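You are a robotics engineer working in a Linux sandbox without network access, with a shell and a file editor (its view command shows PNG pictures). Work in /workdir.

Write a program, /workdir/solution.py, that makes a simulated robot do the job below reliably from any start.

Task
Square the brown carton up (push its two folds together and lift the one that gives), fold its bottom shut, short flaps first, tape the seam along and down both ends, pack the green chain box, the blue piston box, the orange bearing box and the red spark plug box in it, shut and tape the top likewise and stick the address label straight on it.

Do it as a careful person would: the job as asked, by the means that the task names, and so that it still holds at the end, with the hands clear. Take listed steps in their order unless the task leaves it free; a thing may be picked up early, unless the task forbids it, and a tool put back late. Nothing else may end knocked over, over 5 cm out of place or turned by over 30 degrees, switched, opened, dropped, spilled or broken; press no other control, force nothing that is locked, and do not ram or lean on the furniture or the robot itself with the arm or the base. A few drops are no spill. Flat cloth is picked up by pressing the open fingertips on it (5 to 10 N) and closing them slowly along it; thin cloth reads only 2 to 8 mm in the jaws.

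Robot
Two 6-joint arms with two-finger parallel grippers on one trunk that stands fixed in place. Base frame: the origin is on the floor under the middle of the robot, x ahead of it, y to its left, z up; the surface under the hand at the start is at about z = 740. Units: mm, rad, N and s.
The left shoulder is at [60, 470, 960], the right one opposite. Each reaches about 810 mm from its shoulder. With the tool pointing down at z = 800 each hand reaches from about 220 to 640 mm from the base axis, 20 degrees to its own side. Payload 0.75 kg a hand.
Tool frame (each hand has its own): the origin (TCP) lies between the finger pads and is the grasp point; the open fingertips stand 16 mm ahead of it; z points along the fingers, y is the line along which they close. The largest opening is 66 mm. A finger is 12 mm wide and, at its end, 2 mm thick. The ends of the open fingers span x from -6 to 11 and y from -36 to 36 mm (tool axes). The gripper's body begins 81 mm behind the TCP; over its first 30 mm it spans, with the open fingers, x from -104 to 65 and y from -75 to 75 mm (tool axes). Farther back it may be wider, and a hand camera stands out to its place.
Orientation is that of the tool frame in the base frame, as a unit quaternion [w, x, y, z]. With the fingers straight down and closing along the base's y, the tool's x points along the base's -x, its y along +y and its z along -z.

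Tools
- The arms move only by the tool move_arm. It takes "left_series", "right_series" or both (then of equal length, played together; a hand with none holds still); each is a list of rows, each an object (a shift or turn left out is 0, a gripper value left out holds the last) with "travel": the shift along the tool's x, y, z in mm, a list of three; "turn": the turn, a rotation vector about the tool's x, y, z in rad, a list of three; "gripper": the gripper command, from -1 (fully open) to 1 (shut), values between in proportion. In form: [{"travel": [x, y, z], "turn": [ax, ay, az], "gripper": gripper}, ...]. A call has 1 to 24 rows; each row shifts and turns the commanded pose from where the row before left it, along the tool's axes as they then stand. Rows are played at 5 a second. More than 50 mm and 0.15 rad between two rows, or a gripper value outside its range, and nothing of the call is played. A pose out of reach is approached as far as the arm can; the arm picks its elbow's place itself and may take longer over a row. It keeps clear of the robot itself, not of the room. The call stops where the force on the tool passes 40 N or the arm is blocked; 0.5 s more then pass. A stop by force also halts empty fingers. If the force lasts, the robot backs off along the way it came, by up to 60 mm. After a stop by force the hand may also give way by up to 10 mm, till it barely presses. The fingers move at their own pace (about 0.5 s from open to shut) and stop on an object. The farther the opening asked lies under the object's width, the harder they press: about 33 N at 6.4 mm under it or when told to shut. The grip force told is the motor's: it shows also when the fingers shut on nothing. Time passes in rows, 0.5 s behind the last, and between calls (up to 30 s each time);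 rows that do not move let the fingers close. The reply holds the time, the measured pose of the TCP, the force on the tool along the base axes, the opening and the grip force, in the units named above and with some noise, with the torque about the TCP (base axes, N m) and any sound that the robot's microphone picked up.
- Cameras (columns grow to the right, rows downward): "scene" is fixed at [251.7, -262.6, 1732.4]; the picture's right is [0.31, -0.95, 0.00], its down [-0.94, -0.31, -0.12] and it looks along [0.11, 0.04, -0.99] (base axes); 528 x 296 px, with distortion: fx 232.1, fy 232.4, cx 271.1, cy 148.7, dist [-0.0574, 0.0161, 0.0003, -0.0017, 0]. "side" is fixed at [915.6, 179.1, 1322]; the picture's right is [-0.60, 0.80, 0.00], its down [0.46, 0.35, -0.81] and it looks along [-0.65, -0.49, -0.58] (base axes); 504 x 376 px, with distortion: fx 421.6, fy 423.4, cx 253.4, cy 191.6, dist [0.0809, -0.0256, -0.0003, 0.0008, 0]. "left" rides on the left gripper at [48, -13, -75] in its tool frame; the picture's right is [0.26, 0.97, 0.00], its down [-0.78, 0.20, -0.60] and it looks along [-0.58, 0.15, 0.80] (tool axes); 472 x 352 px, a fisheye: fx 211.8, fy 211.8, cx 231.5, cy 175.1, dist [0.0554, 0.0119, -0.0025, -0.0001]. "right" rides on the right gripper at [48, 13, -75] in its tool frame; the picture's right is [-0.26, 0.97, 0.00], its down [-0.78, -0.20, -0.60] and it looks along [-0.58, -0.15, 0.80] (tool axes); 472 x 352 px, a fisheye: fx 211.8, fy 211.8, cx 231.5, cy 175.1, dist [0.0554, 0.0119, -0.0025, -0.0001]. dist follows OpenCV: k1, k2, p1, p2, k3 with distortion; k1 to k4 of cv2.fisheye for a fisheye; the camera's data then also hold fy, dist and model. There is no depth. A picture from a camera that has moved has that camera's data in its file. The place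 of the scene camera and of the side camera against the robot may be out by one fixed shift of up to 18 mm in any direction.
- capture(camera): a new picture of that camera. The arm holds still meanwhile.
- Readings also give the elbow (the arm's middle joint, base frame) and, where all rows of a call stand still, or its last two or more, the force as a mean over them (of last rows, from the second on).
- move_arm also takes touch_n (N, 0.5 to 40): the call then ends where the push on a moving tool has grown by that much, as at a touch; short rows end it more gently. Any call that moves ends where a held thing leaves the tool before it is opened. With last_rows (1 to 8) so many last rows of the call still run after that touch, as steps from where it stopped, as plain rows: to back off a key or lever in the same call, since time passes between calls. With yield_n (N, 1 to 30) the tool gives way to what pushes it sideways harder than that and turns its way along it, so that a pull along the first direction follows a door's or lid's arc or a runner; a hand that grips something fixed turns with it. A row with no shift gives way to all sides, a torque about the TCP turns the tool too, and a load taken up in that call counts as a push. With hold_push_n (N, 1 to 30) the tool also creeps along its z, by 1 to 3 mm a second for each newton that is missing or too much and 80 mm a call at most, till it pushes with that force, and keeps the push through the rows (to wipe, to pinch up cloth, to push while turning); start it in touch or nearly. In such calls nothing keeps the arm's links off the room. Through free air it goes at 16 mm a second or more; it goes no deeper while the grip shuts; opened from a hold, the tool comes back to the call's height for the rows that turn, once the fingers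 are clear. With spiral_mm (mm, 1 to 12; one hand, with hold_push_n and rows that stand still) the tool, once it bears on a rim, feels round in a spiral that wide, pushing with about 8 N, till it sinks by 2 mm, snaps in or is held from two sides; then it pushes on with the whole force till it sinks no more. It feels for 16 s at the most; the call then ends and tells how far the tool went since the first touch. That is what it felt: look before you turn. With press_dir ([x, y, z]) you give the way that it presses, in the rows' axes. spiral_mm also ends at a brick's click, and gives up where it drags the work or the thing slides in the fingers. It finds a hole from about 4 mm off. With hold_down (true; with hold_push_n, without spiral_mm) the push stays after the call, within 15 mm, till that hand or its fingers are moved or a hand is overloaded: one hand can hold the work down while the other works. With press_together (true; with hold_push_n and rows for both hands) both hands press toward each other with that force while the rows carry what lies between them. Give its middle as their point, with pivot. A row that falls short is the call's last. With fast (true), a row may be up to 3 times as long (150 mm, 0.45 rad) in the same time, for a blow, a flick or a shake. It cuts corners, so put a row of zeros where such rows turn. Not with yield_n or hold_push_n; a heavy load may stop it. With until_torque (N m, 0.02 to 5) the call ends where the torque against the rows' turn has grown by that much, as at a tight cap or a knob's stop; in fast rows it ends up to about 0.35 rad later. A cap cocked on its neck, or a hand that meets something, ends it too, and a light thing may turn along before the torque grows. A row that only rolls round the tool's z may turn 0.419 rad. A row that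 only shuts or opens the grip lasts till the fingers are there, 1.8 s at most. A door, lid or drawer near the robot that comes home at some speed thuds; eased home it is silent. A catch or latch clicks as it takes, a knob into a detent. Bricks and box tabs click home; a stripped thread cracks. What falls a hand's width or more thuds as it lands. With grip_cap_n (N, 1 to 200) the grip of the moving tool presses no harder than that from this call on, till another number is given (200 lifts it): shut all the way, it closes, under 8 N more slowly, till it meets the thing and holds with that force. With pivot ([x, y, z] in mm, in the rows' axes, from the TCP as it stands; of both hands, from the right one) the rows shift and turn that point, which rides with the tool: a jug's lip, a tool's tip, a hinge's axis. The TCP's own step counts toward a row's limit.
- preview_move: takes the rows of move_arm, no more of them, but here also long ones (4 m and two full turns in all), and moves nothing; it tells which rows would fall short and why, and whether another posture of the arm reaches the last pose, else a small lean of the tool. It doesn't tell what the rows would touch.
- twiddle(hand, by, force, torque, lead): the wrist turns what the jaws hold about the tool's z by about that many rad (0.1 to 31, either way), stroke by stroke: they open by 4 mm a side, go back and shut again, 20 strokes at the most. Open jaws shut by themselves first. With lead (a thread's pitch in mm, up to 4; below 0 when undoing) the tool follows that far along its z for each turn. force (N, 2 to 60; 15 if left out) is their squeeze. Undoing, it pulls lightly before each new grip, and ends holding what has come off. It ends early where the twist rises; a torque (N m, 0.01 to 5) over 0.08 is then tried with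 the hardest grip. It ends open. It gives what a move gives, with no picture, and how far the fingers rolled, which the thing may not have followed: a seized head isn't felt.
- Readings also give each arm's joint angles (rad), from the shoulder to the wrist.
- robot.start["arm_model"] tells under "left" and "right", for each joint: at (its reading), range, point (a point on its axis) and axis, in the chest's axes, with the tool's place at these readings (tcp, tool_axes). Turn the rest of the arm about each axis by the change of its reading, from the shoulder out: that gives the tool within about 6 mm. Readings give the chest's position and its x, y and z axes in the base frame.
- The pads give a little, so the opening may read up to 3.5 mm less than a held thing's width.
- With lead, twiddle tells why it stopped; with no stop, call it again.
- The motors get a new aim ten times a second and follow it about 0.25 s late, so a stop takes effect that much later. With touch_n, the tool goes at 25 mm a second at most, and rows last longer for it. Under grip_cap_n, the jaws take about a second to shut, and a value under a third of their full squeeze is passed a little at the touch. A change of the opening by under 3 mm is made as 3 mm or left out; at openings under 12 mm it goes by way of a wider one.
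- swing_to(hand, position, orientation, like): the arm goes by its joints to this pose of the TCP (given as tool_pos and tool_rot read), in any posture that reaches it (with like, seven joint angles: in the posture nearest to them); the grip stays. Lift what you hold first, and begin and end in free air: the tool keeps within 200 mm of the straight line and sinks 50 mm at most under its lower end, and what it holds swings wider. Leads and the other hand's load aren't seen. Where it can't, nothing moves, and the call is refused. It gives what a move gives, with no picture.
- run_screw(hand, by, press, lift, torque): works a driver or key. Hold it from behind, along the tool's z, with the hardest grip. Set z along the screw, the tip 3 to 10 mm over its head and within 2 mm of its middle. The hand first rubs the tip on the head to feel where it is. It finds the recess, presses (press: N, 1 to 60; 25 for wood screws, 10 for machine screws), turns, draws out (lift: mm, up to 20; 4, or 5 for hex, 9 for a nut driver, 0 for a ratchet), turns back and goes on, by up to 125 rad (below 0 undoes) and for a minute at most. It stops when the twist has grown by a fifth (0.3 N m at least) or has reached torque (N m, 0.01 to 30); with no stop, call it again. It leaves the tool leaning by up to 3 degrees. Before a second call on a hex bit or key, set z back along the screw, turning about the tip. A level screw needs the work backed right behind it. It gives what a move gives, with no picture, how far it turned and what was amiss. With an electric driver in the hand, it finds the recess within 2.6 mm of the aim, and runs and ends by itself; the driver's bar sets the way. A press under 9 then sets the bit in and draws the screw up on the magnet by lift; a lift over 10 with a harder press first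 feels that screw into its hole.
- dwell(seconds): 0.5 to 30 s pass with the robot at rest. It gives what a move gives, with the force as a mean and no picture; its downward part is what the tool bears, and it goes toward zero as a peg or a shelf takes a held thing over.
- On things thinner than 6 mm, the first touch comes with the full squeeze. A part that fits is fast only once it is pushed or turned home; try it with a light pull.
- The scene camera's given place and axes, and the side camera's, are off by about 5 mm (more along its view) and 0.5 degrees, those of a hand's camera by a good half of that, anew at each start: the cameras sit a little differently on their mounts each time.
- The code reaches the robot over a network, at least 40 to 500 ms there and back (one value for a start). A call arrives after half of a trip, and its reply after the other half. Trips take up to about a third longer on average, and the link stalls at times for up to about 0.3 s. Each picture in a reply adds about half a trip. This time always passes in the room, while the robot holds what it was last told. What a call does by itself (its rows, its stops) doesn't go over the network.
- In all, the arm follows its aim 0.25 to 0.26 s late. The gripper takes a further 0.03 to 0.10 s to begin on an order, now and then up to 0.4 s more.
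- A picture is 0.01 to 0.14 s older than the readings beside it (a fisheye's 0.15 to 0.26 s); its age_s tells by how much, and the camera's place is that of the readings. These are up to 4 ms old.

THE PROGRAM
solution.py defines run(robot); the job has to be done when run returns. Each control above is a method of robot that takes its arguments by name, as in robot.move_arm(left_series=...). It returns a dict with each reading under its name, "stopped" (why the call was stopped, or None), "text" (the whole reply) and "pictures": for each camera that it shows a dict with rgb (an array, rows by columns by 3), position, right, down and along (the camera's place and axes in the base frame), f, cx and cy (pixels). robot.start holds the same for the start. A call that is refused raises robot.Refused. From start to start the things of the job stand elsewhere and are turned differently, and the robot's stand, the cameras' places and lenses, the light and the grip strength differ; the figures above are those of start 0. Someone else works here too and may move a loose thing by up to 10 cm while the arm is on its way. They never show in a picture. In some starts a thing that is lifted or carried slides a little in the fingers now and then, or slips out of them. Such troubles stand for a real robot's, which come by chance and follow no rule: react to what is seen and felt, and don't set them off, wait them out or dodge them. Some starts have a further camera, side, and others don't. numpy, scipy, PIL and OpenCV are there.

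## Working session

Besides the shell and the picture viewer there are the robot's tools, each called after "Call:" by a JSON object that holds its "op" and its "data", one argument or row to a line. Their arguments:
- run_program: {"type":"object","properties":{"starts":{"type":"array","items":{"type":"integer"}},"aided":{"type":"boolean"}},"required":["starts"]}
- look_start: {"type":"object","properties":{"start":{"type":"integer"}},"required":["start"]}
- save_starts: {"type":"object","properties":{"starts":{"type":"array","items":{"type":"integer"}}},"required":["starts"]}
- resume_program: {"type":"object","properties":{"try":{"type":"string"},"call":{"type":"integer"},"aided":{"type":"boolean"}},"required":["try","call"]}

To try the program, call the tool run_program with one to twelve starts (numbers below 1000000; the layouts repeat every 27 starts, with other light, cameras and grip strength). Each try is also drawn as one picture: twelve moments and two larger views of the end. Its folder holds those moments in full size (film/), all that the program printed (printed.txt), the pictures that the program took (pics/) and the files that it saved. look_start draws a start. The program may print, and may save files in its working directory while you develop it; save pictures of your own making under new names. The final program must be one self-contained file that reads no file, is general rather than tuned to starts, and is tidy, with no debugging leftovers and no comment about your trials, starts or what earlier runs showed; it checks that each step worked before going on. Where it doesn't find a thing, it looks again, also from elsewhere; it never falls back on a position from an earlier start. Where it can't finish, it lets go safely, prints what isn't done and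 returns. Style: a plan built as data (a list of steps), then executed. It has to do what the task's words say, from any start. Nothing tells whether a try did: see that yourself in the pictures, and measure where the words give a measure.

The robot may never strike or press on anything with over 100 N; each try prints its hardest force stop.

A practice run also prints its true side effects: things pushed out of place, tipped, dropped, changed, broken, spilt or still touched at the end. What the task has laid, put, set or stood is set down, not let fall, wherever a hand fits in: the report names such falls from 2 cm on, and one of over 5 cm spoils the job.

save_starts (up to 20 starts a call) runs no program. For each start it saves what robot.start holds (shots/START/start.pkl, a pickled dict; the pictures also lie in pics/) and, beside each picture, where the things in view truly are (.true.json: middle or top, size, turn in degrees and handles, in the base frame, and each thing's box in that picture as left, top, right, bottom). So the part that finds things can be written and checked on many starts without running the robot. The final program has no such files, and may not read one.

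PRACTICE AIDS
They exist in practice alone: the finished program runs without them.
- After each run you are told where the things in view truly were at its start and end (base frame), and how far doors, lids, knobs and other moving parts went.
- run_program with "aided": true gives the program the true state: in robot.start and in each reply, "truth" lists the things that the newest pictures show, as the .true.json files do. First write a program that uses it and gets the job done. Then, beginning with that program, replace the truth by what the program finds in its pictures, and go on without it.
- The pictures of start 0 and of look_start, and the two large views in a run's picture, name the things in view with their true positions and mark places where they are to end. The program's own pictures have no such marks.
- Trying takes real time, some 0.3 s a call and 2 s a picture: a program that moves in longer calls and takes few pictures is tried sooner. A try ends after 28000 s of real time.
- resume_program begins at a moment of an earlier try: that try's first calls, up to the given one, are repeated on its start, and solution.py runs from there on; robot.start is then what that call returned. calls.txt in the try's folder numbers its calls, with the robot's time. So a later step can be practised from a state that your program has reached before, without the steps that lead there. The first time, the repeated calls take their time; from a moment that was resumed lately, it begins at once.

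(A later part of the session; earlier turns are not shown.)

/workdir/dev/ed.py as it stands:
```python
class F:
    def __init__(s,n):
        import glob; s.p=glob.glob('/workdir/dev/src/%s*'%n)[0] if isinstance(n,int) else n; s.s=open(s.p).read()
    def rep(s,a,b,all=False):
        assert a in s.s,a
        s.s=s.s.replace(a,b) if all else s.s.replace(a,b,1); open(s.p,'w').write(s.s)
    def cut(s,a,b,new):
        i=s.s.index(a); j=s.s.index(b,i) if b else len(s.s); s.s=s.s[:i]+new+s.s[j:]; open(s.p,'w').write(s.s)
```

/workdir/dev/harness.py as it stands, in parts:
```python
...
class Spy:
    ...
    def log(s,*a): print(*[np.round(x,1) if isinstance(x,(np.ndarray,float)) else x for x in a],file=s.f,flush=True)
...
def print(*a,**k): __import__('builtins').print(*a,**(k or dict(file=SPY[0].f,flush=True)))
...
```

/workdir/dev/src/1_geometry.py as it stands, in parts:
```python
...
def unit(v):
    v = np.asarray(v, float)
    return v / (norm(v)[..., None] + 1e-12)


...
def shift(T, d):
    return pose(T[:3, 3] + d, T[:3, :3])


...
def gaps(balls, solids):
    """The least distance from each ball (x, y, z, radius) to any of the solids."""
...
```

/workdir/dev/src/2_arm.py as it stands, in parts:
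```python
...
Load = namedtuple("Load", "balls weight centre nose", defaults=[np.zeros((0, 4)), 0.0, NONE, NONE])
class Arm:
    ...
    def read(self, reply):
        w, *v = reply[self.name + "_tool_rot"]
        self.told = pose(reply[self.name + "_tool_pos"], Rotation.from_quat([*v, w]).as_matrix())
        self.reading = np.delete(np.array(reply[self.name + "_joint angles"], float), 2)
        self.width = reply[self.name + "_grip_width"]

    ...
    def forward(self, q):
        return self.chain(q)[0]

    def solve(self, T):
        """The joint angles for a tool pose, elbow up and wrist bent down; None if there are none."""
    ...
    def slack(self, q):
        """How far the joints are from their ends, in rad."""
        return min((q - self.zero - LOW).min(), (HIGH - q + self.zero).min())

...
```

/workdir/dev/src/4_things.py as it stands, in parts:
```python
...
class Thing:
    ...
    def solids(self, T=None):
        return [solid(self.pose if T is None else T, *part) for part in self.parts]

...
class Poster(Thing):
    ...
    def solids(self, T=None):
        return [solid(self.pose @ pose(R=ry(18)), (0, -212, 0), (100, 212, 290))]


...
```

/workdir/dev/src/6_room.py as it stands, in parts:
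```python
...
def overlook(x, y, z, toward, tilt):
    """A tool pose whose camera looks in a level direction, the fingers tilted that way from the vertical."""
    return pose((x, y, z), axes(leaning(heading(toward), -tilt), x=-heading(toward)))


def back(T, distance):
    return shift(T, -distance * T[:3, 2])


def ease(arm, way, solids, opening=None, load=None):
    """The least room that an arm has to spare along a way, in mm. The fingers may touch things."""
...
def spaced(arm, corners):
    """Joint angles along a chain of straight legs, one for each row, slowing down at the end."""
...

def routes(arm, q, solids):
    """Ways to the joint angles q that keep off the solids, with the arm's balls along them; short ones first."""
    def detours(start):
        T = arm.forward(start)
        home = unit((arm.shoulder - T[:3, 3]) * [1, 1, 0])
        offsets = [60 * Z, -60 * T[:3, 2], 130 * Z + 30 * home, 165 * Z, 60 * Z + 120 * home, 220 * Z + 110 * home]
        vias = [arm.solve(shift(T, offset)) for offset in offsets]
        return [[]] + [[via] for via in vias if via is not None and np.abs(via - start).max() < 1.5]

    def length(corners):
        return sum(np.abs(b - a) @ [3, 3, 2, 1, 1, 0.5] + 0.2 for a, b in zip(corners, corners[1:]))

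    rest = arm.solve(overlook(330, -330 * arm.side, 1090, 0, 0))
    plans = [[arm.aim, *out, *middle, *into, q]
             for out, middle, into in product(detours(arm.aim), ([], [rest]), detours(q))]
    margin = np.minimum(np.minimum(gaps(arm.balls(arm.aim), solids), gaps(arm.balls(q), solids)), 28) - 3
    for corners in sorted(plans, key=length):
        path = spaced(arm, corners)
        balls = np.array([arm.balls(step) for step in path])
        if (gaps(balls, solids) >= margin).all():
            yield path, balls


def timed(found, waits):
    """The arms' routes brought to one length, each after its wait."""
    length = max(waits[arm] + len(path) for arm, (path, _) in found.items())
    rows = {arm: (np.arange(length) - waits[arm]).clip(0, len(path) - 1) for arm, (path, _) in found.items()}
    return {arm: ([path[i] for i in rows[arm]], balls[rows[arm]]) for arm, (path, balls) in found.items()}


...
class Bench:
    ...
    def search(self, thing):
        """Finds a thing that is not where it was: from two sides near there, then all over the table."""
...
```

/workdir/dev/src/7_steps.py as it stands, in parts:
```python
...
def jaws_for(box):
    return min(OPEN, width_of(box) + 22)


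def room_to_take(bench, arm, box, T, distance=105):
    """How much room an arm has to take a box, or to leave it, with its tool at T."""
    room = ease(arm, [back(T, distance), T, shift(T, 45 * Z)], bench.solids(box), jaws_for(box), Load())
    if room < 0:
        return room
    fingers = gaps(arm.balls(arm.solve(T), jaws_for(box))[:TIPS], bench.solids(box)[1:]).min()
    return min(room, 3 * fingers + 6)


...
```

```bash
cd /workdir/dev; python - <<'E'
from ed import F
f=F(7)
f.rep("room = ease(arm, [back(T, distance), T, shift(T, 45 * Z)], bench.solids(box), jaws_for(box), Load())","way = [back(T, distance) for distance in (105, 0, 35, 70)] + [shift(T, 45 * Z)]\n    room = ease(arm, way, bench.solids(box), jaws_for(box), Load())")
f.rep("def room_to_take(bench, arm, box, T, distance=105):","def room_to_take(bench, arm, box, T):")
f=F(6)
f.cut("def routes","def timed",'''def routes(arm, q, solids):
    """Ways to the joint angles q that keep off the solids, with the arm's balls along them; short ones first."""
    def detours(start):
        T = arm.forward(start)
        home = unit((arm.shoulder - T[:3, 3]) * [1, 1, 0])
        offsets = [rise * Z + out * home for rise, out in ((60, 0), (130, 30), (165, 0), (60, 120), (220, 110))]
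        vias = [arm.solve(shift(T, offset)) for offset in [*offsets, -60 * T[:3, 2]]]
        vias += [start - [0, lift, -lift / 2, 0, 0, 0] for lift in (0.3, 0.55)]
        return [[]] + [[via] for via in vias if via is not None and arm.slack(via) > 0 and np.abs(via - start).max() < 1.5]

    def length(corners):
        return sum(np.abs(b - a) @ [3, 3, 2, 1, 1, 0.5] + 0.2 for a, b in zip(corners, corners[1:]))

    rest = arm.solve(overlook(330, -330 * arm.side, 1090, 0, 0))
    plans = [[arm.aim, *out, *middle, *into, q]
             for out, middle, into in product(detours(arm.aim), ([], [rest]), detours(q))]
    room, tight = np.minimum(gaps(arm.balls(arm.aim), solids), gaps(arm.balls(q), solids)), []
    for corners in sorted(plans, key=length):
        path = spaced(arm, corners)
        balls = np.array([arm.balls(step) for step in path])
        least = gaps(balls, solids).min(0)
        if (least >= np.minimum(room, 28) - 3).all():
            yield path, balls
        elif (least >= np.minimum(room, 14) - 5).all():
            tight.append((path, balls))
    yield from tight


''')
E
timeout 570 python dry2.py "range(27)" 2>&1 | sort -n | cut -c1-230
```

```text
0 e177 916s/28s  room 3 square the carto r 
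1 e204 857s/6s  room 2 square the carto r {'pack the orange l': 4}
2 e168 864s/24s   
3 e279 839s/8s   
4 e228 845s/6s   
5 e165 823s/6s   
6 e222 837s/6s  room -2 square the carto r 
7 e225 839s/6s   
8 e279 833s/7s   
9 e174 862s/10s   
10 e285 839s/15s   
11 e279 843s/6s   
12 e150 861s/13s  room 5 pack the orange  l 
13 e183 850s/6s  room 3 square the carto r 
14 e183 872s/24s   
15 e165 875s/18s  room 4 square the carto l {'clear a place tol': 5}
16 e186 904s/21s  room 5 square the carto r 
17 e195 838s/6s   
18 e177 866s/6s   
19 e225 819s/6s  room 2 square the carto r 
20 e342 859s/13s   
21 e273 856s/8s   
22 e225 833s/23s   
23 e273 842s/5s  room 3 square the carto r 
24 e171 913s/16s  room 5 square the carto l 
25 e201 904s/43s  room 1 square the carto r {'clear a place tol': 5}
26 e195 876s/11s   
```

```bash
cd /workdir
cat > dev/sum <<'E'
#!/usr/bin/env python
"""sum <run prefix>: one block per try: troubles, covers, last step"""
import glob,sys,re
for d in sorted(glob.glob('/workdir/runs/%s*'%sys.argv[1]),key=lambda d:int(d.split('start')[1])):
    L=open(d+'/log.txt').read().split('\n'); n=int(d.split('start')[1]); out=[]; step=''; ks=[]; t=''
    for i,l in enumerate(L):
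        if l.startswith('=='): step=l[3:]
        m=re.match(r'#(\d+) (\d+)s',l)
        if m: t=m.group(0)
        if l.startswith('!!') or l.startswith('Could not back') or l.startswith('Could not find the carton again') or 'Error' in l: out.append('  %s [%s] %s'%(t,step[:26],re.sub(r"TROUBLE Trouble|\[.*",'',l)[:130]))
        if 'cover' in l: out.append(l)
        if 'thud' in l: out.append('  %s thud [%s]'%(t,step[:26]))
        m=re.search(r' k(0\.\d+) \d',l)
        if m: ks.append(float(m.group(1)))
    print('%s (L%d) end %s %s | k %s'%(d.split('/')[-1],n%27,t,step,sorted(ks)[:3])); print('\n'.join(out))
E
chmod +x dev/sum; dev/build AGAIN=True
```

```text
2114 solution.py
```

Call:
{"op": "run_program", "data": {
  "starts": [54,55,57,60,63,67,70,74],
  "aided": true
}}

```text
start 54: the program ran to its end; ended at 150 s after 77 calls; force stops 1, the hardest at 40 N; side effects: chain box is still touched; bearing box is still touched; picture: runs/065_start54/film.png
truly, at the start (base frame, mm): green chain box middle [245.0, -29.0, 751.0], turned -61.0 degrees; brown carton inside top [237.0, -288.0, 813.0], turned -72.0 degrees; blue piston box middle [466.0, -80.0, 761.0], turned 96.0 degrees; orange bearing box middle [401.0, -2.0, 750.0], turned -92.0 degrees; red spark plug box middle [345.0, 84.0, 752.0], turned 143.0 degrees; address label middle [507.0, 70.0, 815.0], turned -85.0 degrees; brown carton back wall middle [323.0, -407.0, 751.0], turned to 178.0 degrees (shut 90.0, open 0.0); brown carton back top flap middle [405.0, -381.0, 751.0], turned to 0.0 degrees (shut 90.0, open 0.0); brown carton left wall middle [270.0, -246.0, 748.0], turned to 2.0 degrees (shut 90.0, open 0.0); brown carton front top flap middle [362.0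, -248.0, 742.0], turned to 0.0 degrees (shut 90.0, open 0.0); brown carton left top flap middle [349.0, -220.0, 748.0], turned to 0.0 degrees (shut 90.0, open 0.0); brown carton back bottom flap middle [240.0, -434.0, 751.0], turned to 0.0 degrees (shut 90.0, open 0.0); brown carton front bottom flap middle [197.0, -301.0, 742.0], turned to 0.0 degrees (shut 90.0, open 0.0); brown carton left bottom flap middle [192.0, -271.0, 748.0], turned to 0.0 degrees (shut 90.0, open 0.0); white linen tray middle [335.0, 360.0, 760.0], turned -90.0 degrees; orange sock tray middle [590.0, 410.0, 760.0], turned -90.0 degrees
truly, at the end (base frame, mm): green chain box middle [266.0, -18.0, 808.0], turned -61.0 degrees; brown carton inside top [237.0, -288.0, 813.0], turned -72.0 degrees; blue piston box middle [466.0, -80.0, 761.0], turned 96.0 degrees; orange bearing box middle [404.0, 131.0, 1131.0], turned -101.0 degrees; red spark plug box middle [345.0, 84.0, 752.0], turned 143.0 degrees; address label middle [508.0, 58.0, 815.0], turned -78.0 degrees; brown carton left top flap middle [349.0, -220.0, 748.0], turned to 0.0 degrees (shut 90.0, open 0.0); brown carton left wall middle [270.0, -246.0, 748.0], turned to 2.0 degrees (shut 90.0, open 0.0); brown carton front top flap middle [362.0, -248.0, 742.0], turned to 0.0 degrees (shut 90.0, open 0.0); brown carton left bottom flap middle [192.0, -271.0, 748.0], turned to 0.0 degrees (shut 90.0, open 0.0); label feeder middle [534.0, 63.0, 777.0], turned -78.0 degrees; brown carton back top flap middle [405.0, -381.0, 751.0], turned to 0.0 degrees (shut 90.0, open 0.0); white linen tray middle [335.0, 360.0, 760.0], turned -90.0 degrees; brown carton back wall middle [323.0, -407.0, 751.0], turned to 178.0 degrees (shut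 90.0, open 0.0); brown carton back bottom flap middle [240.0, -434.0, 751.0], turned to 0.0 degrees (shut 90.0, open 0.0)
truly, parts that move: brown carton back wall turns from 90 (shut) to 0 (open) degrees: 178 at the start, 178 to 178 on the way, 178 at the end; brown carton back top flap turns from 90 (shut) to 0 (open) degrees: 0 at the start, 0 to 0 on the way, 0 at the end; brown carton left wall turns from 90 (shut) to 0 (open) degrees: 2 at the start, 2 to 2 on the way, 2 at the end; brown carton front top flap turns from 90 (shut) to 0 (open) degrees: 0 at the start, 0 to 0 on the way, 0 at the end; brown carton left top flap turns from 90 (shut) to 0 (open) degrees: 0 at the start, 0 to 0 on the way, 0 at the end; brown carton back bottom flap turns from 90 (shut) to 0 (open) degrees: 0 at the start, 0 to 0 on the way, 0 at the end; brown carton front bottom flap turns from 90 (shut) to 0 (open) degrees: 0 at the start, 0 to 0 on the way, 0 at the end; brown carton left bottom flap turns from 90 (shut) to 0 (open) degrees: 0 at the start, 0 to 0 on the way, 0 at the end

start 55: the program ran to its end; ended at 226 s after 120 calls; force stops 0; side effects: none; picture: runs/065_start55/film.png
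truly, at the start (base frame, mm): brown carton middle [442.0, -186.0, 742.0], turned -87.0 degrees; green chain box middle [339.0, -14.0, 751.0], turned -162.0 degrees; brown carton inside top [397.0, -188.0, 813.0], turned -87.0 degrees; blue piston box middle [274.0, 125.0, 761.0], turned 50.0 degrees; orange bearing box middle [533.0, -33.0, 750.0], turned 68.0 degrees; red spark plug box middle [384.0, 149.0, 752.0], turned 16.0 degrees; address label middle [504.0, 108.0, 815.0], turned -80.0 degrees; brown carton left bottom flap middle [358.0, -160.0, 748.0], turned to 0.0 degrees (shut 90.0, open 0.0); brown carton front bottom flap middle [355.0, -190.0, 742.0], turned to 0.0 degrees (shut 90.0, open 0.0); brown carton left wall middle [440.0, -155.0, 748.0], turned to 2.0 degrees (shut 90.0, open 0.0); brown carton back bottom flap middle [362.0, -330.0, 751.0], turned to 0.0 degrees (shut 90.0, open 0.0); brown carton back wall middle [449.0, -325.0, 751.0], turned to 178.0 degrees (shut 90.0, open 0.0); brown carton left top flap middle [523.0, -151.0, 748.0], turned to 0.0 degrees (shut 90.0, open 0.0); brown carton front top flap middle [528.0, -181.0, 742.0], turned to 0.0 degrees (shut 90.0, open 0.0); brown carton back top flap middle [535.0, -321.0, 751.0], turned to 0.0 degrees (shut 90.0, open 0.0); label feeder middle [529.0, 113.0, 777.0], turned -80.0 degrees
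truly, at the end (base frame, mm): brown carton middle [321.0, -167.0, 861.0], turned -91.0 degrees; green chain box middle [316.0, 50.0, 751.0], turned -129.0 degrees; brown carton inside top [392.0, -169.0, 906.0], turned -91.0 degrees; blue piston box middle [274.0, 125.0, 761.0], turned 50.0 degrees; orange bearing box middle [537.0, -22.0, 750.0], turned 73.0 degrees; red spark plug box middle [384.0, 149.0, 752.0], turned 16.0 degrees; address label middle [504.0, 108.0, 815.0], turned -80.0 degrees; brown carton right bottom flap middle [389.0, -278.0, 944.0], turned to 0.5 degrees (shut 90.0, open 0.0); brown carton front bottom flap middle [337.0, -167.0, 944.0], turned to 27.4 degrees (shut 90.0, open 0.0); brown carton right wall middle [390.0, -278.0, 861.0], turned to 83.3 degrees (shut 90.0, open 0.0); brown carton back bottom flap middle [463.0, -186.0, 948.0], turned to 0.2 degrees (shut 90.0, open 0.0); brown carton back wall middle [463.0, -186.0, 861.0], turned to 96.7 degrees (shut 90.0, open 0.0); brown carton right top flap middle [389.0, -279.0, 779.0], turned to -1.2 degrees (shut 90.0, open 0.0); brown carton left bottom flap middle [395.0, -74.0, 944.0], turned to -1.5 degrees (shut 90.0, open 0.0); white linen tray middle [335.0, 410.0, 760.0], turned -90.0 degrees; brown carton front top flap middle [323.0, -167.0, 775.0], turned to 3.9 degrees (shut 90.0, open 0.0)
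truly, parts that move: brown carton left bottom flap turns from 90 (shut) to 0 (open) degrees: 0 at the start, -1.8 to 0 on the way, -1.5 at the end; brown carton front bottom flap turns from 90 (shut) to 0 (open) degrees: 0 at the start, -1.8 to 54.8 on the way, 27.4 at the end; brown carton left wall turns from 90 (shut) to 0 (open) degrees: 2 at the start, 2 to 135 on the way, 83.3 at the end; brown carton back bottom flap turns from 90 (shut) to 0 (open) degrees: 0 at the start, -11.1 to 4.7 on the way, 0.2 at the end; brown carton back wall turns from 90 (shut) to 0 (open) degrees: 178 at the start, 45 to 178 on the way, 96.7 at the end; brown carton left top flap turns from 90 (shut) to 0 (open) degrees: 0 at the start, -1.4 to 0 on the way, -1.3 at the end; brown carton front top flap turns from 90 (shut) to 0 (open) degrees: 0 at the start, 0 to 14.9 on the way, 3.9 at the end; brown carton back top flap turns from 90 (shut) to 0 (open) degrees: 0 at the start, -0.7 to 3.1 on the way, 1.2 at the end

start 57: the program ran to its end; ended at 293 s after 136 calls; force stops 0; side effects: none; picture: runs/065_start57/film.png
truly, at the start (base frame, mm): brown carton middle [539.0, -138.0, 742.0], turned -88.0 degrees; green chain box middle [390.0, 91.0, 751.0], turned 84.0 degrees; brown carton inside top [494.0, -139.0, 813.0], turned -88.0 degrees; blue piston box middle [445.0, 259.0, 761.0], turned 11.0 degrees; orange bearing box middle [556.0, 40.0, 750.0], turned -14.0 degrees; red spark plug box middle [515.0, 151.0, 752.0], turned 22.0 degrees; address label middle [633.0, 219.0, 815.0], turned -64.0 degrees; brown carton left bottom flap middle [456.0, -110.0, 748.0], turned to 0.0 degrees (shut 90.0, open 0.0); brown carton front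 bottom flap middle [453.0, -141.0, 742.0], turned to 0.0 degrees (shut 90.0, open 0.0); brown carton back bottom flap middle [457.0, -281.0, 751.0], turned to 0.0 degrees (shut 90.0, open 0.0); brown carton left wall middle [538.0, -108.0, 748.0], turned to 2.0 degrees (shut 90.0, open 0.0); brown carton back wall middle [543.0, -278.0, 751.0], turned to 178.0 degrees (shut 90.0, open 0.0); brown carton left top flap middle [620.0, -106.0, 748.0], turned to 0.0 degrees (shut 90.0, open 0.0); brown carton front top flap middle [625.0, -136.0, 742.0], turned to 0.0 degrees (shut 90.0, open 0.0); label feeder middle [657.0, 230.0, 777.0], turned -64.0 degrees; brown carton back top flap middle [629.0, -275.0, 751.0], turned to 0.0 degrees (shut 90.0, open 0.0)
truly, at the end (base frame, mm): brown carton middle [418.0, -216.0, 861.0], turned 2.0 degrees; green chain box middle [390.0, 92.0, 751.0], turned 84.0 degrees; brown carton inside top [416.0, -144.0, 906.0], turned 2.0 degrees; blue piston box middle [445.0, 259.0, 761.0], turned 11.0 degrees; orange bearing box middle [556.0, 40.0, 750.0], turned -14.0 degrees; red spark plug box middle [515.0, 151.0, 752.0], turned 22.0 degrees; address label middle [633.0, 219.0, 815.0], turned -64.0 degrees; brown carton front bottom flap middle [419.0, -238.0, 940.0], turned to -38.0 degrees (shut 90.0, open 0.0); brown carton left bottom flap middle [340.0, -151.0, 944.0], turned to 0.2 degrees (shut 90.0, open 0.0); brown carton left wall middle [340.0, -151.0, 861.0], turned to 68.5 degrees (shut 90.0, open 0.0); brown carton front top flap middle [418.0, -215.0, 775.0], turned to 1.4 degrees (shut 90.0, open 0.0); brown carton right bottom flap middle [542.0, -145.0, 944.0], turned to 1.4 degrees (shut 90.0, open 0.0);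 brown carton left top flap middle [340.0, -151.0, 779.0], turned to 0.6 degrees (shut 90.0, open 0.0); brown carton back bottom flap middle [464.0, -56.0, 939.0], turned to -41.6 degrees (shut 90.0, open 0.0); brown carton back wall middle [465.0, -80.0, 861.0], turned to 111.5 degrees (shut 90.0, open 0.0); brown carton right wall middle [543.0, -145.0, 861.0], turned to 68.5 degrees (shut 90.0, open 0.0)
truly, parts that move: brown carton left bottom flap turns from 90 (shut) to 0 (open) degrees: 0 at the start, -2.2 to 0.2 on the way, 0.2 at the end; brown carton front bottom flap turns from 90 (shut) to 0 (open) degrees: 0 at the start, -77.5 to 1.3 on the way, -38 at the end; brown carton back bottom flap turns from 90 (shut) to 0 (open) degrees: 0 at the start, -84.2 to 5.5 on the way, -41.6 at the end; brown carton left wall turns from 90 (shut) to 0 (open) degrees: 2 at the start, 2 to 135 on the way, 68.5 at the end; brown carton back wall turns from 90 (shut) to 0 (open) degrees: 178 at the start, 45 to 178 on the way, 111.5 at the end; brown carton left top flap turns from 90 (shut) to 0 (open) degrees: 0 at the start, -1.4 to 0.6 on the way, 0.6 at the end; brown carton front top flap turns from 90 (shut) to 0 (open) degrees: 0 at the start, 0 to 3 on the way, 1.4 at the end; brown carton back top flap turns from 90 (shut) to 0 (open) degrees: 0 at the start, -0.9 to 4.2 on the way, -0.9 at the end

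start 60: the program ran to its end; ended at 379 s after 186 calls; force stops 0; side effects: none; picture: runs/065_start60/film.png
truly, at the start (base frame, mm): brown carton middle [463.0, -228.0, 742.0], turned -101.0 degrees; green chain box middle [287.0, 0.0, 751.0], turned 91.0 degrees; brown carton inside top [419.0, -219.0, 813.0], turned -101.0 degrees; blue piston box middle [419.0, 93.0, 761.0], turned 97.0 degrees; orange bearing box middle [573.0, -6.0, 750.0], turned -157.0 degrees; red spark plug box middle [480.0, 19.0, 752.0], turned -170.0 degrees; address label middle [552.0, 175.0, 815.0], turned -90.0 degrees; brown carton left bottom flap middle [388.0, -182.0, 748.0], turned to 0.0 degrees (shut 90.0, open 0.0); brown carton front bottom flap middle [378.0, -211.0, 742.0], turned to 0.0 degrees (shut 90.0, open 0.0); brown carton back bottom flap middle [351.0, -348.0, 751.0], turned to 0.0 degrees (shut 90.0, open 0.0); brown carton left wall middle [468.0, -198.0, 748.0], turned to 2.0 degrees (shut 90.0, open 0.0); brown carton back wall middle [435.0, -365.0, 751.0], turned to 178.0 degrees (shut 90.0, open 0.0); brown carton right bottom flap middle [349.0, -379.0, 744.0], turned to -0.0 degrees (shut 90.0, open 0.0); label feeder middle [578.0, 175.0, 777.0], turned -90.0 degrees; brown carton left top flap middle [549.0, -214.0, 748.0], turned to 0.0 degrees (shut 90.0, open 0.0); brown carton front top flap middle [547.0, -244.0, 742.0], turned to 0.0 degrees (shut 90.0, open 0.0)
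truly, at the end (base frame, mm): brown carton middle [365.0, -151.0, 861.0], turned -31.0 degrees; green chain box middle [268.0, 60.0, 751.0], turned 115.0 degrees; brown carton inside top [402.0, -89.0, 906.0], turned -31.0 degrees; blue piston box middle [419.0, 93.0, 761.0], turned 97.0 degrees; orange bearing box middle [573.0, -6.0, 750.0], turned -157.0 degrees; red spark plug box middle [477.0, 40.0, 752.0], turned 165.0 degrees; address label middle [552.0, 175.0, 815.0], turned -90.0 degrees; brown carton front bottom flap middle [361.0, -158.0, 947.0], turned to -13.9 degrees (shut 90.0, open 0.0); brown carton right bottom flap middle [462.0, -123.0, 909.0], turned to 88.5 degrees (shut 90.0, open 0.0); brown carton left bottom flap middle [347.0, -58.0, 910.0], turned to 87.6 degrees (shut 90.0, open 0.0); white linen tray middle [385.0, 410.0, 760.0], turned -90.0 degrees; brown carton right wall middle [492.0, -143.0, 861.0], turned to 87.2 degrees (shut 90.0, open 0.0); brown carton back bottom flap middle [431.0, -52.0, 938.0], turned to 44.1 degrees (shut 90.0, open 0.0); brown carton front top flap middle [366.0, -150.0, 775.0], turned to 1.6 degrees (shut 90.0, open 0.0); brown carton left wall middle [317.0, -39.0, 861.0], turned to 87.2 degrees (shut 90.0, open 0.0); brown carton right top flap middle [493.0, -143.0, 779.0], turned to -1.0 degrees (shut 90.0, open 0.0)
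truly, parts that move: brown carton left bottom flap turns from 90 (shut) to 0 (open) degrees: 0 at the start, -1.4 to 150.6 on the way, 87.6 at the end; brown carton front bottom flap turns from 90 (shut) to 0 (open) degrees: 0 at the start, -74.9 to 0.4 on the way, -13.9 at the end; brown carton back bottom flap turns from 90 (shut) to 0 (open) degrees: 0 at the start, -89.7 to 82.9 on the way, 44.1 at the end; brown carton left wall turns from 90 (shut) to 0 (open) degrees: 2 at the start, 2 to 135 on the way, 87.2 at the end; brown carton back wall turns from 90 (shut) to 0 (open) degrees: 178 at the start, 45 to 178 on the way, 92.8 at the end; brown carton right bottom flap turns from 90 (shut) to 0 (open) degrees: -0 at the start, -2 to 160.4 on the way, 88.5 at the end; brown carton left top flap turns from 90 (shut) to 0 (open) degrees: 0 at the start, -1.4 to 0 on the way, -1.3 at the end; brown carton front top flap turns from 90 (shut) to 0 (open) degrees: 0 at the start, -3.8 to 2.4 on the way, 1.6 at the end

start 63: the program ran to its end; ended at 146 s after 62 calls; force stops 0; side effects: none; picture: runs/065_start63/film.png
truly, at the start (base frame, mm): brown carton middle [315.0, -97.0, 742.0], turned -75.0 degrees; green chain box middle [273.0, 279.0, 751.0], turned -160.0 degrees; brown carton inside top [272.0, -108.0, 813.0], turned -75.0 degrees; blue piston box middle [323.0, 126.0, 761.0], turned -42.0 degrees; orange bearing box middle [402.0, 276.0, 750.0], turned 36.0 degrees; red spark plug box middle [497.0, 21.0, 752.0], turned 75.0 degrees; address label middle [506.0, 246.0, 815.0], turned -106.0 degrees; brown carton left wall middle [307.0, -67.0, 748.0], turned to 2.0 degrees (shut 90.0, open 0.0); brown carton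 left top flap middle [386.0, -46.0, 748.0], turned to 0.0 degrees (shut 90.0, open 0.0); brown carton front top flap middle [398.0, -74.0, 742.0], turned to 0.0 degrees (shut 90.0, open 0.0); brown carton left bottom flap middle [227.0, -89.0, 748.0], turned to 0.0 degrees (shut 90.0, open 0.0); brown carton front bottom flap middle [231.0, -119.0, 742.0], turned to 0.0 degrees (shut 90.0, open 0.0); brown carton back wall middle [351.0, -232.0, 751.0], turned to 178.0 degrees (shut 90.0, open 0.0); label feeder middle [531.0, 239.0, 777.0], turned -106.0 degrees; brown carton back top flap middle [435.0, -209.0, 751.0], turned to 0.0 degrees (shut 90.0, open 0.0); brown carton back bottom flap middle [268.0, -254.0, 751.0], turned to 0.0 degrees (shut 90.0, open 0.0)
truly, at the end (base frame, mm): brown carton middle [315.0, -97.0, 742.0], turned -75.0 degrees; green chain box middle [273.0, 279.0, 751.0], turned -160.0 degrees; brown carton inside top [272.0, -108.0, 813.0], turned -75.0 degrees; blue piston box middle [323.0, 126.0, 761.0], turned -42.0 degrees; orange bearing box middle [402.0, 276.0, 750.0], turned 36.0 degrees; red spark plug box middle [444.0, 60.0, 752.0], turned 133.0 degrees; address label middle [506.0, 246.0, 815.0], turned -106.0 degrees; brown carton back bottom flap middle [268.0, -254.0, 751.0], turned to 0.0 degrees (shut 90.0, open 0.0); brown carton back wall middle [351.0, -232.0, 751.0], turned to 178.0 degrees (shut 90.0, open 0.0); red tape gun middle [425.0, -444.0, 769.0], turned 11.0 degrees; brown carton back top flap middle [435.0, -209.0, 751.0], turned to 0.0 degrees (shut 90.0, open 0.0); white linen tray middle [335.0, 510.0, 760.0], turned -90.0 degrees; label feeder middle [531.0, 239.0, 777.0], turned -106.0 degrees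; brown carton front bottom flap middle [231.0, -119.0, 742.0], turned to 0.0 degrees (shut 90.0, open 0.0); brown carton left bottom flap middle [227.0, -89.0, 748.0], turned to 0.0 degrees (shut 90.0, open 0.0); brown carton left wall middle [307.0, -67.0, 748.0], turned to 2.0 degrees (shut 90.0, open 0.0)
truly, parts that move: brown carton left wall turns from 90 (shut) to 0 (open) degrees: 2 at the start, 2 to 2 on the way, 2 at the end; brown carton left top flap turns from 90 (shut) to 0 (open) degrees: 0 at the start, 0 to 0 on the way, 0 at the end; brown carton front top flap turns from 90 (shut) to 0 (open) degrees: 0 at the start, 0 to 0 on the way, 0 at the end; brown carton left bottom flap turns from 90 (shut) to 0 (open) degrees: 0 at the start, 0 to 0 on the way, 0 at the end; brown carton front bottom flap turns from 90 (shut) to 0 (open) degrees: 0 at the start, 0 to 0 on the way, 0 at the end; brown carton back wall turns from 90 (shut) to 0 (open) degrees: 178 at the start, 178 to 178 on the way, 178 at the end; brown carton back top flap turns from 90 (shut) to 0 (open) degrees: 0 at the start, 0 to 0 on the way, 0 at the end; brown carton back bottom flap turns from 90 (shut) to 0 (open) degrees: 0 at the start, 0 to 0 on the way, 0 at the end

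start 67: the program ran to its end; ended at 433 s after 182 calls; force stops 0; side effects: none; picture: runs/065_start67/film.png
truly, at the start (base frame, mm): brown carton middle [347.0, -207.0, 742.0], turned -85.0 degrees; green chain box middle [271.0, 79.0, 751.0], turned -117.0 degrees; brown carton inside top [303.0, -210.0, 813.0], turned -85.0 degrees; blue piston box middle [479.0, -33.0, 761.0], turned -19.0 degrees; orange bearing box middle [372.0, 72.0, 750.0], turned 60.0 degrees; red spark plug box middle [246.0, -31.0, 752.0], turned -23.0 degrees; address label middle [551.0, 91.0, 815.0], turned -65.0 degrees; brown carton back wall middle [359.0, -346.0, 751.0], turned to 178.0 degrees (shut 90.0, open 0.0); brown carton back top flap middle [445.0, -339.0, 751.0], turned to 0.0 degrees (shut 90.0, open 0.0); brown carton back bottom flap middle [273.0, -353.0, 751.0], turned to 0.0 degrees (shut 90.0, open 0.0); label feeder middle [575.0, 102.0, 777.0], turned -65.0 degrees; brown carton front top flap middle [433.0, -199.0, 742.0], turned to 0.0 degrees (shut 90.0, open 0.0); brown carton left wall middle [345.0, -177.0, 748.0], turned to 2.0 degrees (shut 90.0, open 0.0); red tape gun middle [454.0, -592.0, 769.0], turned 12.0 degrees; brown carton left top flap middle [427.0, -170.0, 748.0], turned to 0.0 degrees (shut 90.0, open 0.0); brown carton front bottom flap middle [261.0, -214.0, 742.0], turned to 0.0 degrees (shut 90.0, open 0.0)
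truly, at the end (base frame, mm): brown carton middle [340.0, -212.0, 861.0], turned -27.0 degrees; green chain box middle [271.0, 79.0, 751.0], turned -117.0 degrees; brown carton inside top [372.0, -148.0, 906.0], turned -27.0 degrees; blue piston box middle [427.0, 78.0, 761.0], turned -68.0 degrees; orange bearing box middle [364.0, 79.0, 750.0], turned 75.0 degrees; red spark plug box middle [246.0, -31.0, 752.0], turned -23.0 degrees; address label middle [551.0, 91.0, 815.0], turned -65.0 degrees; brown carton front bottom flap middle [353.0, -186.0, 934.0], turned to 52.9 degrees (shut 90.0, open 0.0); brown carton right bottom flap middle [435.0, -178.0, 909.0], turned to 88.7 degrees (shut 90.0, open 0.0); brown carton left bottom flap middle [316.0, -121.0, 909.0], turned to 88.7 degrees (shut 90.0, open 0.0); brown carton back bottom flap middle [398.0, -112.0, 934.0], turned to 53.0 degrees (shut 90.0, open 0.0); brown carton front top flap middle [340.0, -211.0, 775.0], turned to 1.5 degrees (shut 90.0, open 0.0); brown carton left wall middle [285.0, -103.0, 861.0], turned to 87.2 degrees (shut 90.0, open 0.0); white linen tray middle [335.0, 410.0, 760.0], turned -90.0 degrees; brown carton back wall middle [411.0, -87.0, 861.0], turned to 92.8 degrees (shut 90.0, open 0.0); brown carton right top flap middle [467.0, -196.0, 779.0], turned to -1.2 degrees (shut 90.0, open 0.0)
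truly, parts that move: brown carton back wall turns from 90 (shut) to 0 (open) degrees: 178 at the start, 45 to 178 on the way, 92.8 at the end; brown carton back top flap turns from 90 (shut) to 0 (open) degrees: 0 at the start, -2.7 to 4.2 on the way, -1.5 at the end; brown carton back bottom flap turns from 90 (shut) to 0 (open) degrees: 0 at the start, -83.5 to 90.3 on the way, 53 at the end; brown carton front top flap turns from 90 (shut) to 0 (open) degrees: 0 at the start, -0.1 to 4.9 on the way, 1.5 at the end; brown carton left wall turns from 90 (shut) to 0 (open) degrees: 2 at the start, 2 to 135 on the way, 87.2 at the end; brown carton left top flap turns from 90 (shut) to 0 (open) degrees: 0 at the start, -1.4 to 1.3 on the way, 1.2 at the end; brown carton front bottom flap turns from 90 (shut) to 0 (open) degrees: 0 at the start, -74.7 to 90.4 on the way, 52.9 at the end; brown carton left bottom flap turns from 90 (shut) to 0 (open) degrees: 0 at the start, 0 to 150.5 on the way, 88.7 at the end

start 70: the program ran to its end; ended at 201 s after 84 calls; force stops 0; side effects: none; picture: runs/065_start70/film.png
truly, at the start (base frame, mm): brown carton middle [318.0, -179.0, 742.0], turned -86.0 degrees; green chain box middle [281.0, 119.0, 751.0], turned -61.0 degrees; brown carton inside top [274.0, -182.0, 813.0], turned -86.0 degrees; blue piston box middle [428.0, 38.0, 761.0], turned 37.0 degrees; orange bearing box middle [525.0, -60.0, 750.0], turned 25.0 degrees; red spark plug box middle [384.0, 124.0, 752.0], turned 167.0 degrees; address label middle [518.0, 182.0, 815.0], turned -89.0 degrees; brown carton front top flap middle [404.0, -173.0, 742.0], turned to 0.0 degrees (shut 90.0, open 0.0); brown carton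 back top flap middle [414.0, -313.0, 751.0], turned to 0.0 degrees (shut 90.0, open 0.0); brown carton left top flap middle [398.0, -143.0, 748.0], turned to 0.0 degrees (shut 90.0, open 0.0); brown carton back wall middle [328.0, -319.0, 751.0], turned to 178.0 degrees (shut 90.0, open 0.0); brown carton left wall middle [316.0, -149.0, 748.0], turned to 2.0 degrees (shut 90.0, open 0.0); brown carton left bottom flap middle [234.0, -155.0, 748.0], turned to 0.0 degrees (shut 90.0, open 0.0); brown carton front bottom flap middle [232.0, -185.0, 742.0], turned to 0.0 degrees (shut 90.0, open 0.0); brown carton back bottom flap middle [242.0, -325.0, 751.0], turned to 0.0 degrees (shut 90.0, open 0.0); red tape gun middle [411.0, -496.0, 769.0], turned 24.0 degrees
truly, at the end (base frame, mm): brown carton middle [318.0, -179.0, 742.0], turned -86.0 degrees; green chain box middle [281.0, 119.0, 751.0], turned -61.0 degrees; brown carton inside top [274.0, -182.0, 813.0], turned -86.0 degrees; blue piston box middle [464.0, 78.0, 761.0], turned 67.0 degrees; orange bearing box middle [528.0, 35.0, 750.0], turned 78.0 degrees; red spark plug box middle [345.0, 177.0, 752.0], turned 135.0 degrees; address label middle [518.0, 182.0, 815.0], turned -89.0 degrees; brown carton back wall middle [328.0, -319.0, 751.0], turned to 178.0 degrees (shut 90.0, open 0.0); brown carton back bottom flap middle [242.0, -325.0, 751.0], turned to 0.0 degrees (shut 90.0, open 0.0); brown carton back top flap middle [414.0, -313.0, 751.0], turned to 0.0 degrees (shut 90.0, open 0.0); white linen tray middle [335.0, 460.0, 760.0], turned -90.0 degrees; red tape gun middle [411.0, -496.0, 769.0], turned 24.0 degrees; brown carton front bottom flap middle [232.0, -185.0, 742.0], turned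 to 0.0 degrees (shut 90.0, open 0.0); brown carton left wall middle [316.0, -149.0, 748.0], turned to 2.0 degrees (shut 90.0, open 0.0); brown carton front top flap middle [404.0, -173.0, 742.0], turned to 0.0 degrees (shut 90.0, open 0.0); brown carton left bottom flap middle [234.0, -155.0, 748.0], turned to 0.0 degrees (shut 90.0, open 0.0)
truly, parts that move: brown carton front top flap turns from 90 (shut) to 0 (open) degrees: 0 at the start, 0 to 0 on the way, 0 at the end; brown carton back top flap turns from 90 (shut) to 0 (open) degrees: 0 at the start, 0 to 0 on the way, 0 at the end; brown carton left top flap turns from 90 (shut) to 0 (open) degrees: 0 at the start, 0 to 0 on the way, 0 at the end; brown carton back wall turns from 90 (shut) to 0 (open) degrees: 178 at the start, 178 to 178 on the way, 178 at the end; brown carton left wall turns from 90 (shut) to 0 (open) degrees: 2 at the start, 2 to 2 on the way, 2 at the end; brown carton left bottom flap turns from 90 (shut) to 0 (open) degrees: 0 at the start, 0 to 0 on the way, 0 at the end; brown carton front bottom flap turns from 90 (shut) to 0 (open) degrees: 0 at the start, 0 to 0 on the way, 0 at the end; brown carton back bottom flap turns from 90 (shut) to 0 (open) degrees: 0 at the start, 0 to 0 on the way, 0 at the end

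start 74: the program ran to its end; ended at 246 s after 119 calls; force stops 0; side effects: none; picture: runs/065_start74/film.png
truly, at the start (base frame, mm): brown carton middle [525.0, -177.0, 742.0], turned -94.0 degrees; green chain box middle [430.0, 156.0, 751.0], turned 2.0 degrees; brown carton inside top [480.0, -174.0, 813.0], turned -94.0 degrees; blue piston box middle [492.0, 70.0, 761.0], turned 114.0 degrees; orange bearing box middle [518.0, 161.0, 750.0], turned 171.0 degrees; red spark plug box middle [372.0, 45.0, 752.0], turned 121.0 degrees; address label middle [654.0, 87.0, 815.0], turned -63.0 degrees; brown carton back bottom flap middle [429.0, -311.0, 751.0], turned to 0.0 degrees (shut 90.0, open 0.0); brown carton front bottom flap middle [438.0, -171.0, 742.0], turned to 0.0 degrees (shut 90.0, open 0.0); brown carton back wall middle [515.0, -316.0, 751.0], turned to 178.0 degrees (shut 90.0, open 0.0); brown carton left bottom flap middle [444.0, -141.0, 748.0], turned to 0.0 degrees (shut 90.0, open 0.0); brown carton left wall middle [527.0, -147.0, 748.0], turned to 2.0 degrees (shut 90.0, open 0.0); brown carton back top flap middle [602.0, -322.0, 751.0], turned to 0.0 degrees (shut 90.0, open 0.0); brown carton front top flap middle [611.0, -182.0, 742.0], turned to 0.0 degrees (shut 90.0, open 0.0); brown carton left top flap middle [609.0, -152.0, 748.0], turned to 0.0 degrees (shut 90.0, open 0.0); red tape gun middle [546.0, -576.0, 769.0], turned 14.0 degrees
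truly, at the end (base frame, mm): brown carton middle [476.0, -124.0, 742.0], turned -84.0 degrees; green chain box middle [430.0, 156.0, 751.0], turned 2.0 degrees; brown carton inside top [432.0, -128.0, 814.0], turned -84.0 degrees; blue piston box middle [492.0, 77.0, 761.0], turned 113.0 degrees; orange bearing box middle [518.0, 161.0, 750.0], turned 171.0 degrees; red spark plug box middle [376.0, 81.0, 752.0], turned 32.0 degrees; address label middle [654.0, 87.0, 815.0], turned -63.0 degrees; brown carton back bottom flap middle [405.0, -272.0, 750.0], turned to 0.7 degrees (shut 90.0, open 0.0); white linen tray middle [485.0, 410.0, 760.0], turned -90.0 degrees; brown carton back wall middle [491.0, -263.0, 751.0], turned to 178.0 degrees (shut 90.0, open 0.0); brown carton front bottom flap middle [390.0, -133.0, 742.0], turned to 0.2 degrees (shut 90.0, open 0.0); brown carton left bottom flap middle [391.0, -103.0, 748.0], turned to 0.2 degrees (shut 90.0, open 0.0); brown carton back top flap middle [577.0, -254.0, 750.0], turned to 0.6 degrees (shut 90.0, open 0.0); brown carton left wall middle [473.0, -94.0, 748.0], turned to 2.0 degrees (shut 90.0, open 0.0); red tape gun middle [546.0, -576.0, 769.0], turned 14.0 degrees; brown carton front top flap middle [562.0, -115.0, 742.0], turned to 0.2 degrees (shut 90.0, open 0.0)
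truly, parts that move: brown carton back bottom flap turns from 90 (shut) to 0 (open) degrees: 0 at the start, 0 to 0.7 on the way, 0.7 at the end; brown carton front bottom flap turns from 90 (shut) to 0 (open) degrees: 0 at the start, 0 to 0.2 on the way, 0.2 at the end; brown carton back wall turns from 90 (shut) to 0 (open) degrees: 178 at the start, 177.9 to 178 on the way, 178 at the end; brown carton left bottom flap turns from 90 (shut) to 0 (open) degrees: 0 at the start, 0 to 0.2 on the way, 0.2 at the end; brown carton left wall turns from 90 (shut) to 0 (open) degrees: 2 at the start, 2 to 2.1 on the way, 2 at the end; brown carton back top flap turns from 90 (shut) to 0 (open) degrees: 0 at the start, 0 to 0.6 on the way, 0.6 at the end; brown carton front top flap turns from 90 (shut) to 0 (open) degrees: 0 at the start, 0 to 0.5 on the way, 0.2 at the end; brown carton left top flap turns from 90 (shut) to 0 (open) degrees: 0 at the start, 0 to 0.1 on the way, 0.1 at the end
```

```bash
cd /workdir; dev/sum 065
```

```text
065_start54 (L0) end #74 150s clear a place to work (4 min) | k []
  #25 56s [clear a place to work (2 m] !! ('the hand did not get the orange bearing box') 
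  #48 108s [clear a place to work (2 m] !! ('a move ended early (stopped in row 4 (left hand): the force on the tool passed its limit at 40 N (the readings are from after
  #55 118s [clear a place to work (2 m] Could not back off: there is no free way for the arm.
  #59 124s [clear a place to work (2 m] Could not back off: there is no free way for the arm.
  #63 130s [clear a place to work (2 m] Could not back off: there is no free way for the arm.
  #69 145s [clear a place to work (4 m] !! ('there is no free way for the arm') 
  #72 147s [clear a place to work (4 m] Could not back off: give rows for one hand, or as many for the one as for the other.
  #73 148s [clear a place to work (4 m] Could not back off: give rows for one hand, or as many for the one as for the other.
  #74 150s [clear a place to work (4 m] Could not back off: give rows for one hand, or as many for the one as for the other.
065_start55 (L1) end #120 226s carry it to the work place (6 min) | k [0.37, 0.39, 0.4]
  #88 175s [carry it to the work place] !! ('the hand did not get the flap') 
  #101 196s [carry it to the work place] !! ('the hand did not get the flap') 
  #114 217s [carry it to the work place] !! ('the hand did not get the flap') 
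065_start57 (L3) end #136 292s fold the bottom short flaps (8 min) | k [0.31, 0.37, 0.39]
  #112 260s [fold the bottom short flap] !! ('the short flaps did not stay down') 
  #121 275s [fold the bottom short flap] !! ('there is no room or reach to fold the flaps') 
  #129 286s [fold the bottom short flap] !! ('there is no room or reach to fold the flaps') 
065_start60 (L6) end #186 379s tape the bottom seam (10 min) | k [0.35, 0.37, 0.37]
  #137 294s [tape the bottom seam (8 mi] !! ("the tape gun's roller is not to be seen") 
  #153 317s [tape the bottom seam (9 mi] !! ("the tape gun's roller is not to be seen") 
  #170 343s [tape the bottom seam (10 m] !! ('a pose is out of reach') 
065_start63 (L9) end #62 146s bring the flat carton within reach (4 min) | k []
  #33 70s [bring the flat carton with] !! ('there is no place to square the carton up') 
  #43 98s [bring the flat carton with] !! ('there is no place to square the carton up') 
  #53 124s [bring the flat carton with] !! ('there is no place to square the carton up') 
065_start67 (L13) end #182 432s tape the bottom seam (11 min) | k [0.34, 0.36, 0.41]
  #137 338s [tape the bottom seam (8 mi] !! ("the tape gun's roller is not to be seen") 
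  #154 369s [tape the bottom seam (10 m] !! ('a pose is out of reach') 
  #167 392s [tape the bottom seam (11 m] !! ('a pose is out of reach') 
065_start70 (L16) end #84 201s bring the flat carton within reach (5 min) | k []
  #55 126s [bring the flat carton with] !! ('there is no place to square the carton up') 
  #65 152s [bring the flat carton with] !! ('there is no place to square the carton up') 
  #75 179s [bring the flat carton with] !! ('there is no place to square the carton up') 
065_start74 (L20) end #119 246s square the carton up (6 min) | k []
  #66 142s [square the carton up (4 mi] !! ('a move ended early (stopped in row 10 (right hand): the arm was blocked (hand on something outside); the commanded pose is no
  #92 196s [square the carton up (5 mi] !! ('a move ended early (stopped in row 11 (right hand): the arm was blocked (hand on something outside); the commanded pose is no
  #112 235s [square the carton up (6 mi] !! ('a move ended early (stopped in row 12 (right hand): the arm was blocked (hand on something outside); the commanded pose is no
```

```bash
cd /workdir
grep -v "^#.*w66.0$" runs/065_start54/log.txt | head -32 | cut -c1-170; echo; grep -v "^#" runs/065_start63/log.txt | head -16 | cut -c1-150;  grep -v "^#" runs/065_start70/log.txt | head -22 | cut -c1-150
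```

```text
== find the things (0 min)
   find tape gun True 2.39 [ 433. -550.] 18 err [-0.6  2.3] 1.6
   find address label True 1.87 [507.  70.] 5 err [0.4 0. ] 0.1
   find flat carton True 0.70 [ 279. -277.] -71 err [-1.2 -2.5] 0.8
   find green chain box True 1.50 [244. -29.] 119 err [-1.1  0.1] 0.1
   find blue piston box True 0.94 [466. -80.] 4 err [0.2 0.5] -1.7
   find orange bearing box True 0.89 [402.  -2.] -2 err [ 0.7 -0.1] -0.2
   find red spark plug box True 1.10 [345.  85.] 144 err [0.1 0.6] 1.0
   T#19 pic12 BT:0 BW:178 FT:0 LT:0 LW:2 | carton [280, -274, 742] y-72.0 t0 | inside [237, -288, 813] y-72.0 tNone
   -> resume at 20
== clear a place to work (2 min)
   find orange bearing box True 1.38 [398.  -1.] -3 err [-2.8  0.8] -1.0
#24 55s L [401   4 744] e[ 2  5 -1] w65.7
#25 56s L [401   2 743] e[ 3  3 -2] w0.0
!! TROUBLE Trouble('the hand did not get the orange bearing box') ['clear_station:relay(bench, box, box.place + 60 * Y - 30 * X,', 'relay:pick(bench, taker, box, lambda: 
   T#26 pic14 BT:0 BW:178 FT:0 LB:0 LT:0 LW:2 RT:0 | inside [237, -288, 813] y-72.0 tNone
Could not clear a place to work: the hand did not get the orange bearing box.
#30 61s L [404   6 826] e[ 3  4 -7] w20.0
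== clear a place to work (2 min)
#34 79s L [406  12 862] e[ 2  2 -1] w65.9
#35 80s L [402   2 849] e[ 3  3 -1] w65.9
   find orange bearing box False 0.00  
   find orange bearing box True 0.96 [437.  79.] -0 err [ 1.5 -0.1] 1.0
#42 99s L [440  81 851] e[3 2 1] w65.9
   find orange bearing box True 1.38 [437.  78.] -3 err [ 2.  -0.9] -1.7
#44 101s L [439  81 792] e[2 3 2] w65.9
#45 103s L [432  70 751] e[-5 -8  6] w65.9
#46 105s L [436  78 744] e[-1  0 -1] w45.1
#47 107s L [436  81 795] e[ -1   3 -10] w45.1
#48 108s L [437  71 784] e[0 0 0] w45.1 R [ 391 -148  960] e[0 0 0] w66.0 stopped in row 4 (left hand): the force on the tool passed its limit at 40 N (the readings are f
!! TROUBLE Trouble('a move ended early (stopped in row 4 (left hand): the force on the tool passed its limit at 40 N (the readings are from after the stop); the commanded
   T#49 pic20 BT:0 BW:178 FB:0 FT:0 LB:0 LT:0 LW:2 | carton [280, -274, 742] y-72.0 t0 | inside [237, -288, 813] y-72.0 tNone

== find the things (0 min)
   find tape gun True 2.36 [ 433. -441.] 10 err [7.6 2.5] -0.5
   find address label True 1.86 [516. 241.] -17 err [ 9.8 -4.6] -0.9
   find flat carton True 0.77 [ 323. -101.] -75 err [ 7.6 -4.4] 0.3
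   find green chain box True 1.60 [283. 275.] 20 err [ 9.9 -3.6] -0.3
   find blue piston box True 1.32 [334. 123.] 48 err [10.9 -3.1] -0.4
   find orange bearing box True 1.13 [412. 272.] 37 err [ 9.8 -3.7] 1.1
   find red spark plug box True 1.16 [505.  18.] 74 err [ 8.2 -3.1] -0.5
   T#19 pic12 BB:0 BT:0 BW:178 FT:0 LT:0 LW:2 | carton [315, -97, 742] y-75.0 t0 | inside [272, -108, 813] y-75.0 tNone
   -> resume at 20
== clear a place to work (2 min)
   find red spark plug box True 1.28 [507.  20.] 74 err [ 9.9 -1.1] -0.9
   T#31 pic14 BB:0 BT:0 BW:178 FB:0 FT:0 LB:0 LT:0 LW:2 | carton [315, -97, 742] y-75.0 t0 | inside [272, -108, 813] y-75.0 tNone
   -> resume at 32
== bring the flat carton within reach (2 min)
   find flat carton True 0.94 [ 325. -100.] -76 err [ 9.7 -2.6] -1.5
== find the things (0 min)
   find tape gun True 2.35 [ 411. -493.] 26 err [0.2 3.2] 1.9
   find address label True 1.88 [523. 181.] 2 err [ 5.1 -1.2] 0.8
   find flat carton True 0.79 [ 320. -180.] -86 err [ 2.5 -0.7] 0.5
   find green chain box True 1.62 [285. 118.] 119 err [ 3.9 -1.2] -0.2
   find blue piston box True 1.26 [432.  38.] 37 err [ 4.2 -0.4] -0.2
   find orange bearing box True 0.92 [529. -60.] 26 err [ 3.8 -0.4] 0.8
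   find red spark plug box True 1.16 [388. 123.] 167 err [ 3.6 -0.5] 0.1
   T#19 pic12 BT:0 BW:178 FB:0 FT:0 LB:0 LT:0 LW:2 | carton [318, -179, 742] y-86.0 t0 | inside [274, -182, 813] y-86.0 tNone
   -> resume at 20
== clear a place to work (2 min)
   find red spark plug box True 1.39 [388. 124.] 166 err [3.6 0.3] -0.7
   find blue piston box True 1.64 [433.  39.] 37 err [4.5 0.6] -0.5
   find orange bearing box True 1.21 [531. -60.] 23 err [ 6.2 -0.3] -2.4
   T#53 pic16 BT:0 FB:0 FT:0 LB:0 LT:0 LW:2 | carton [318, -179, 742] y-86.0 t0 | inside [274, -182, 813] y-86.0 tNone
   -> resume at 54
== bring the flat carton within reach (4 min)
   find flat carton True 0.77 [ 319. -182.] -85 err [ 1.  -2.8] 0.8
!! TROUBLE Trouble('there is no place to square the carton up') ['position_carton:course, solids = drag_course(bench), bench.solids(']
   T#58 pic19 BB:0 BT:0 BW:178 FB:0 FT:0 LB:0 LT:0 LW:2 | carton [318, -179, 742] y-86.0 t0 | inside [274, -182, 813] y-86.0 tNone
Could not bring the flat carton within reach: there is no place to square the carton up.
== bring the flat carton within reach (5 min)
```

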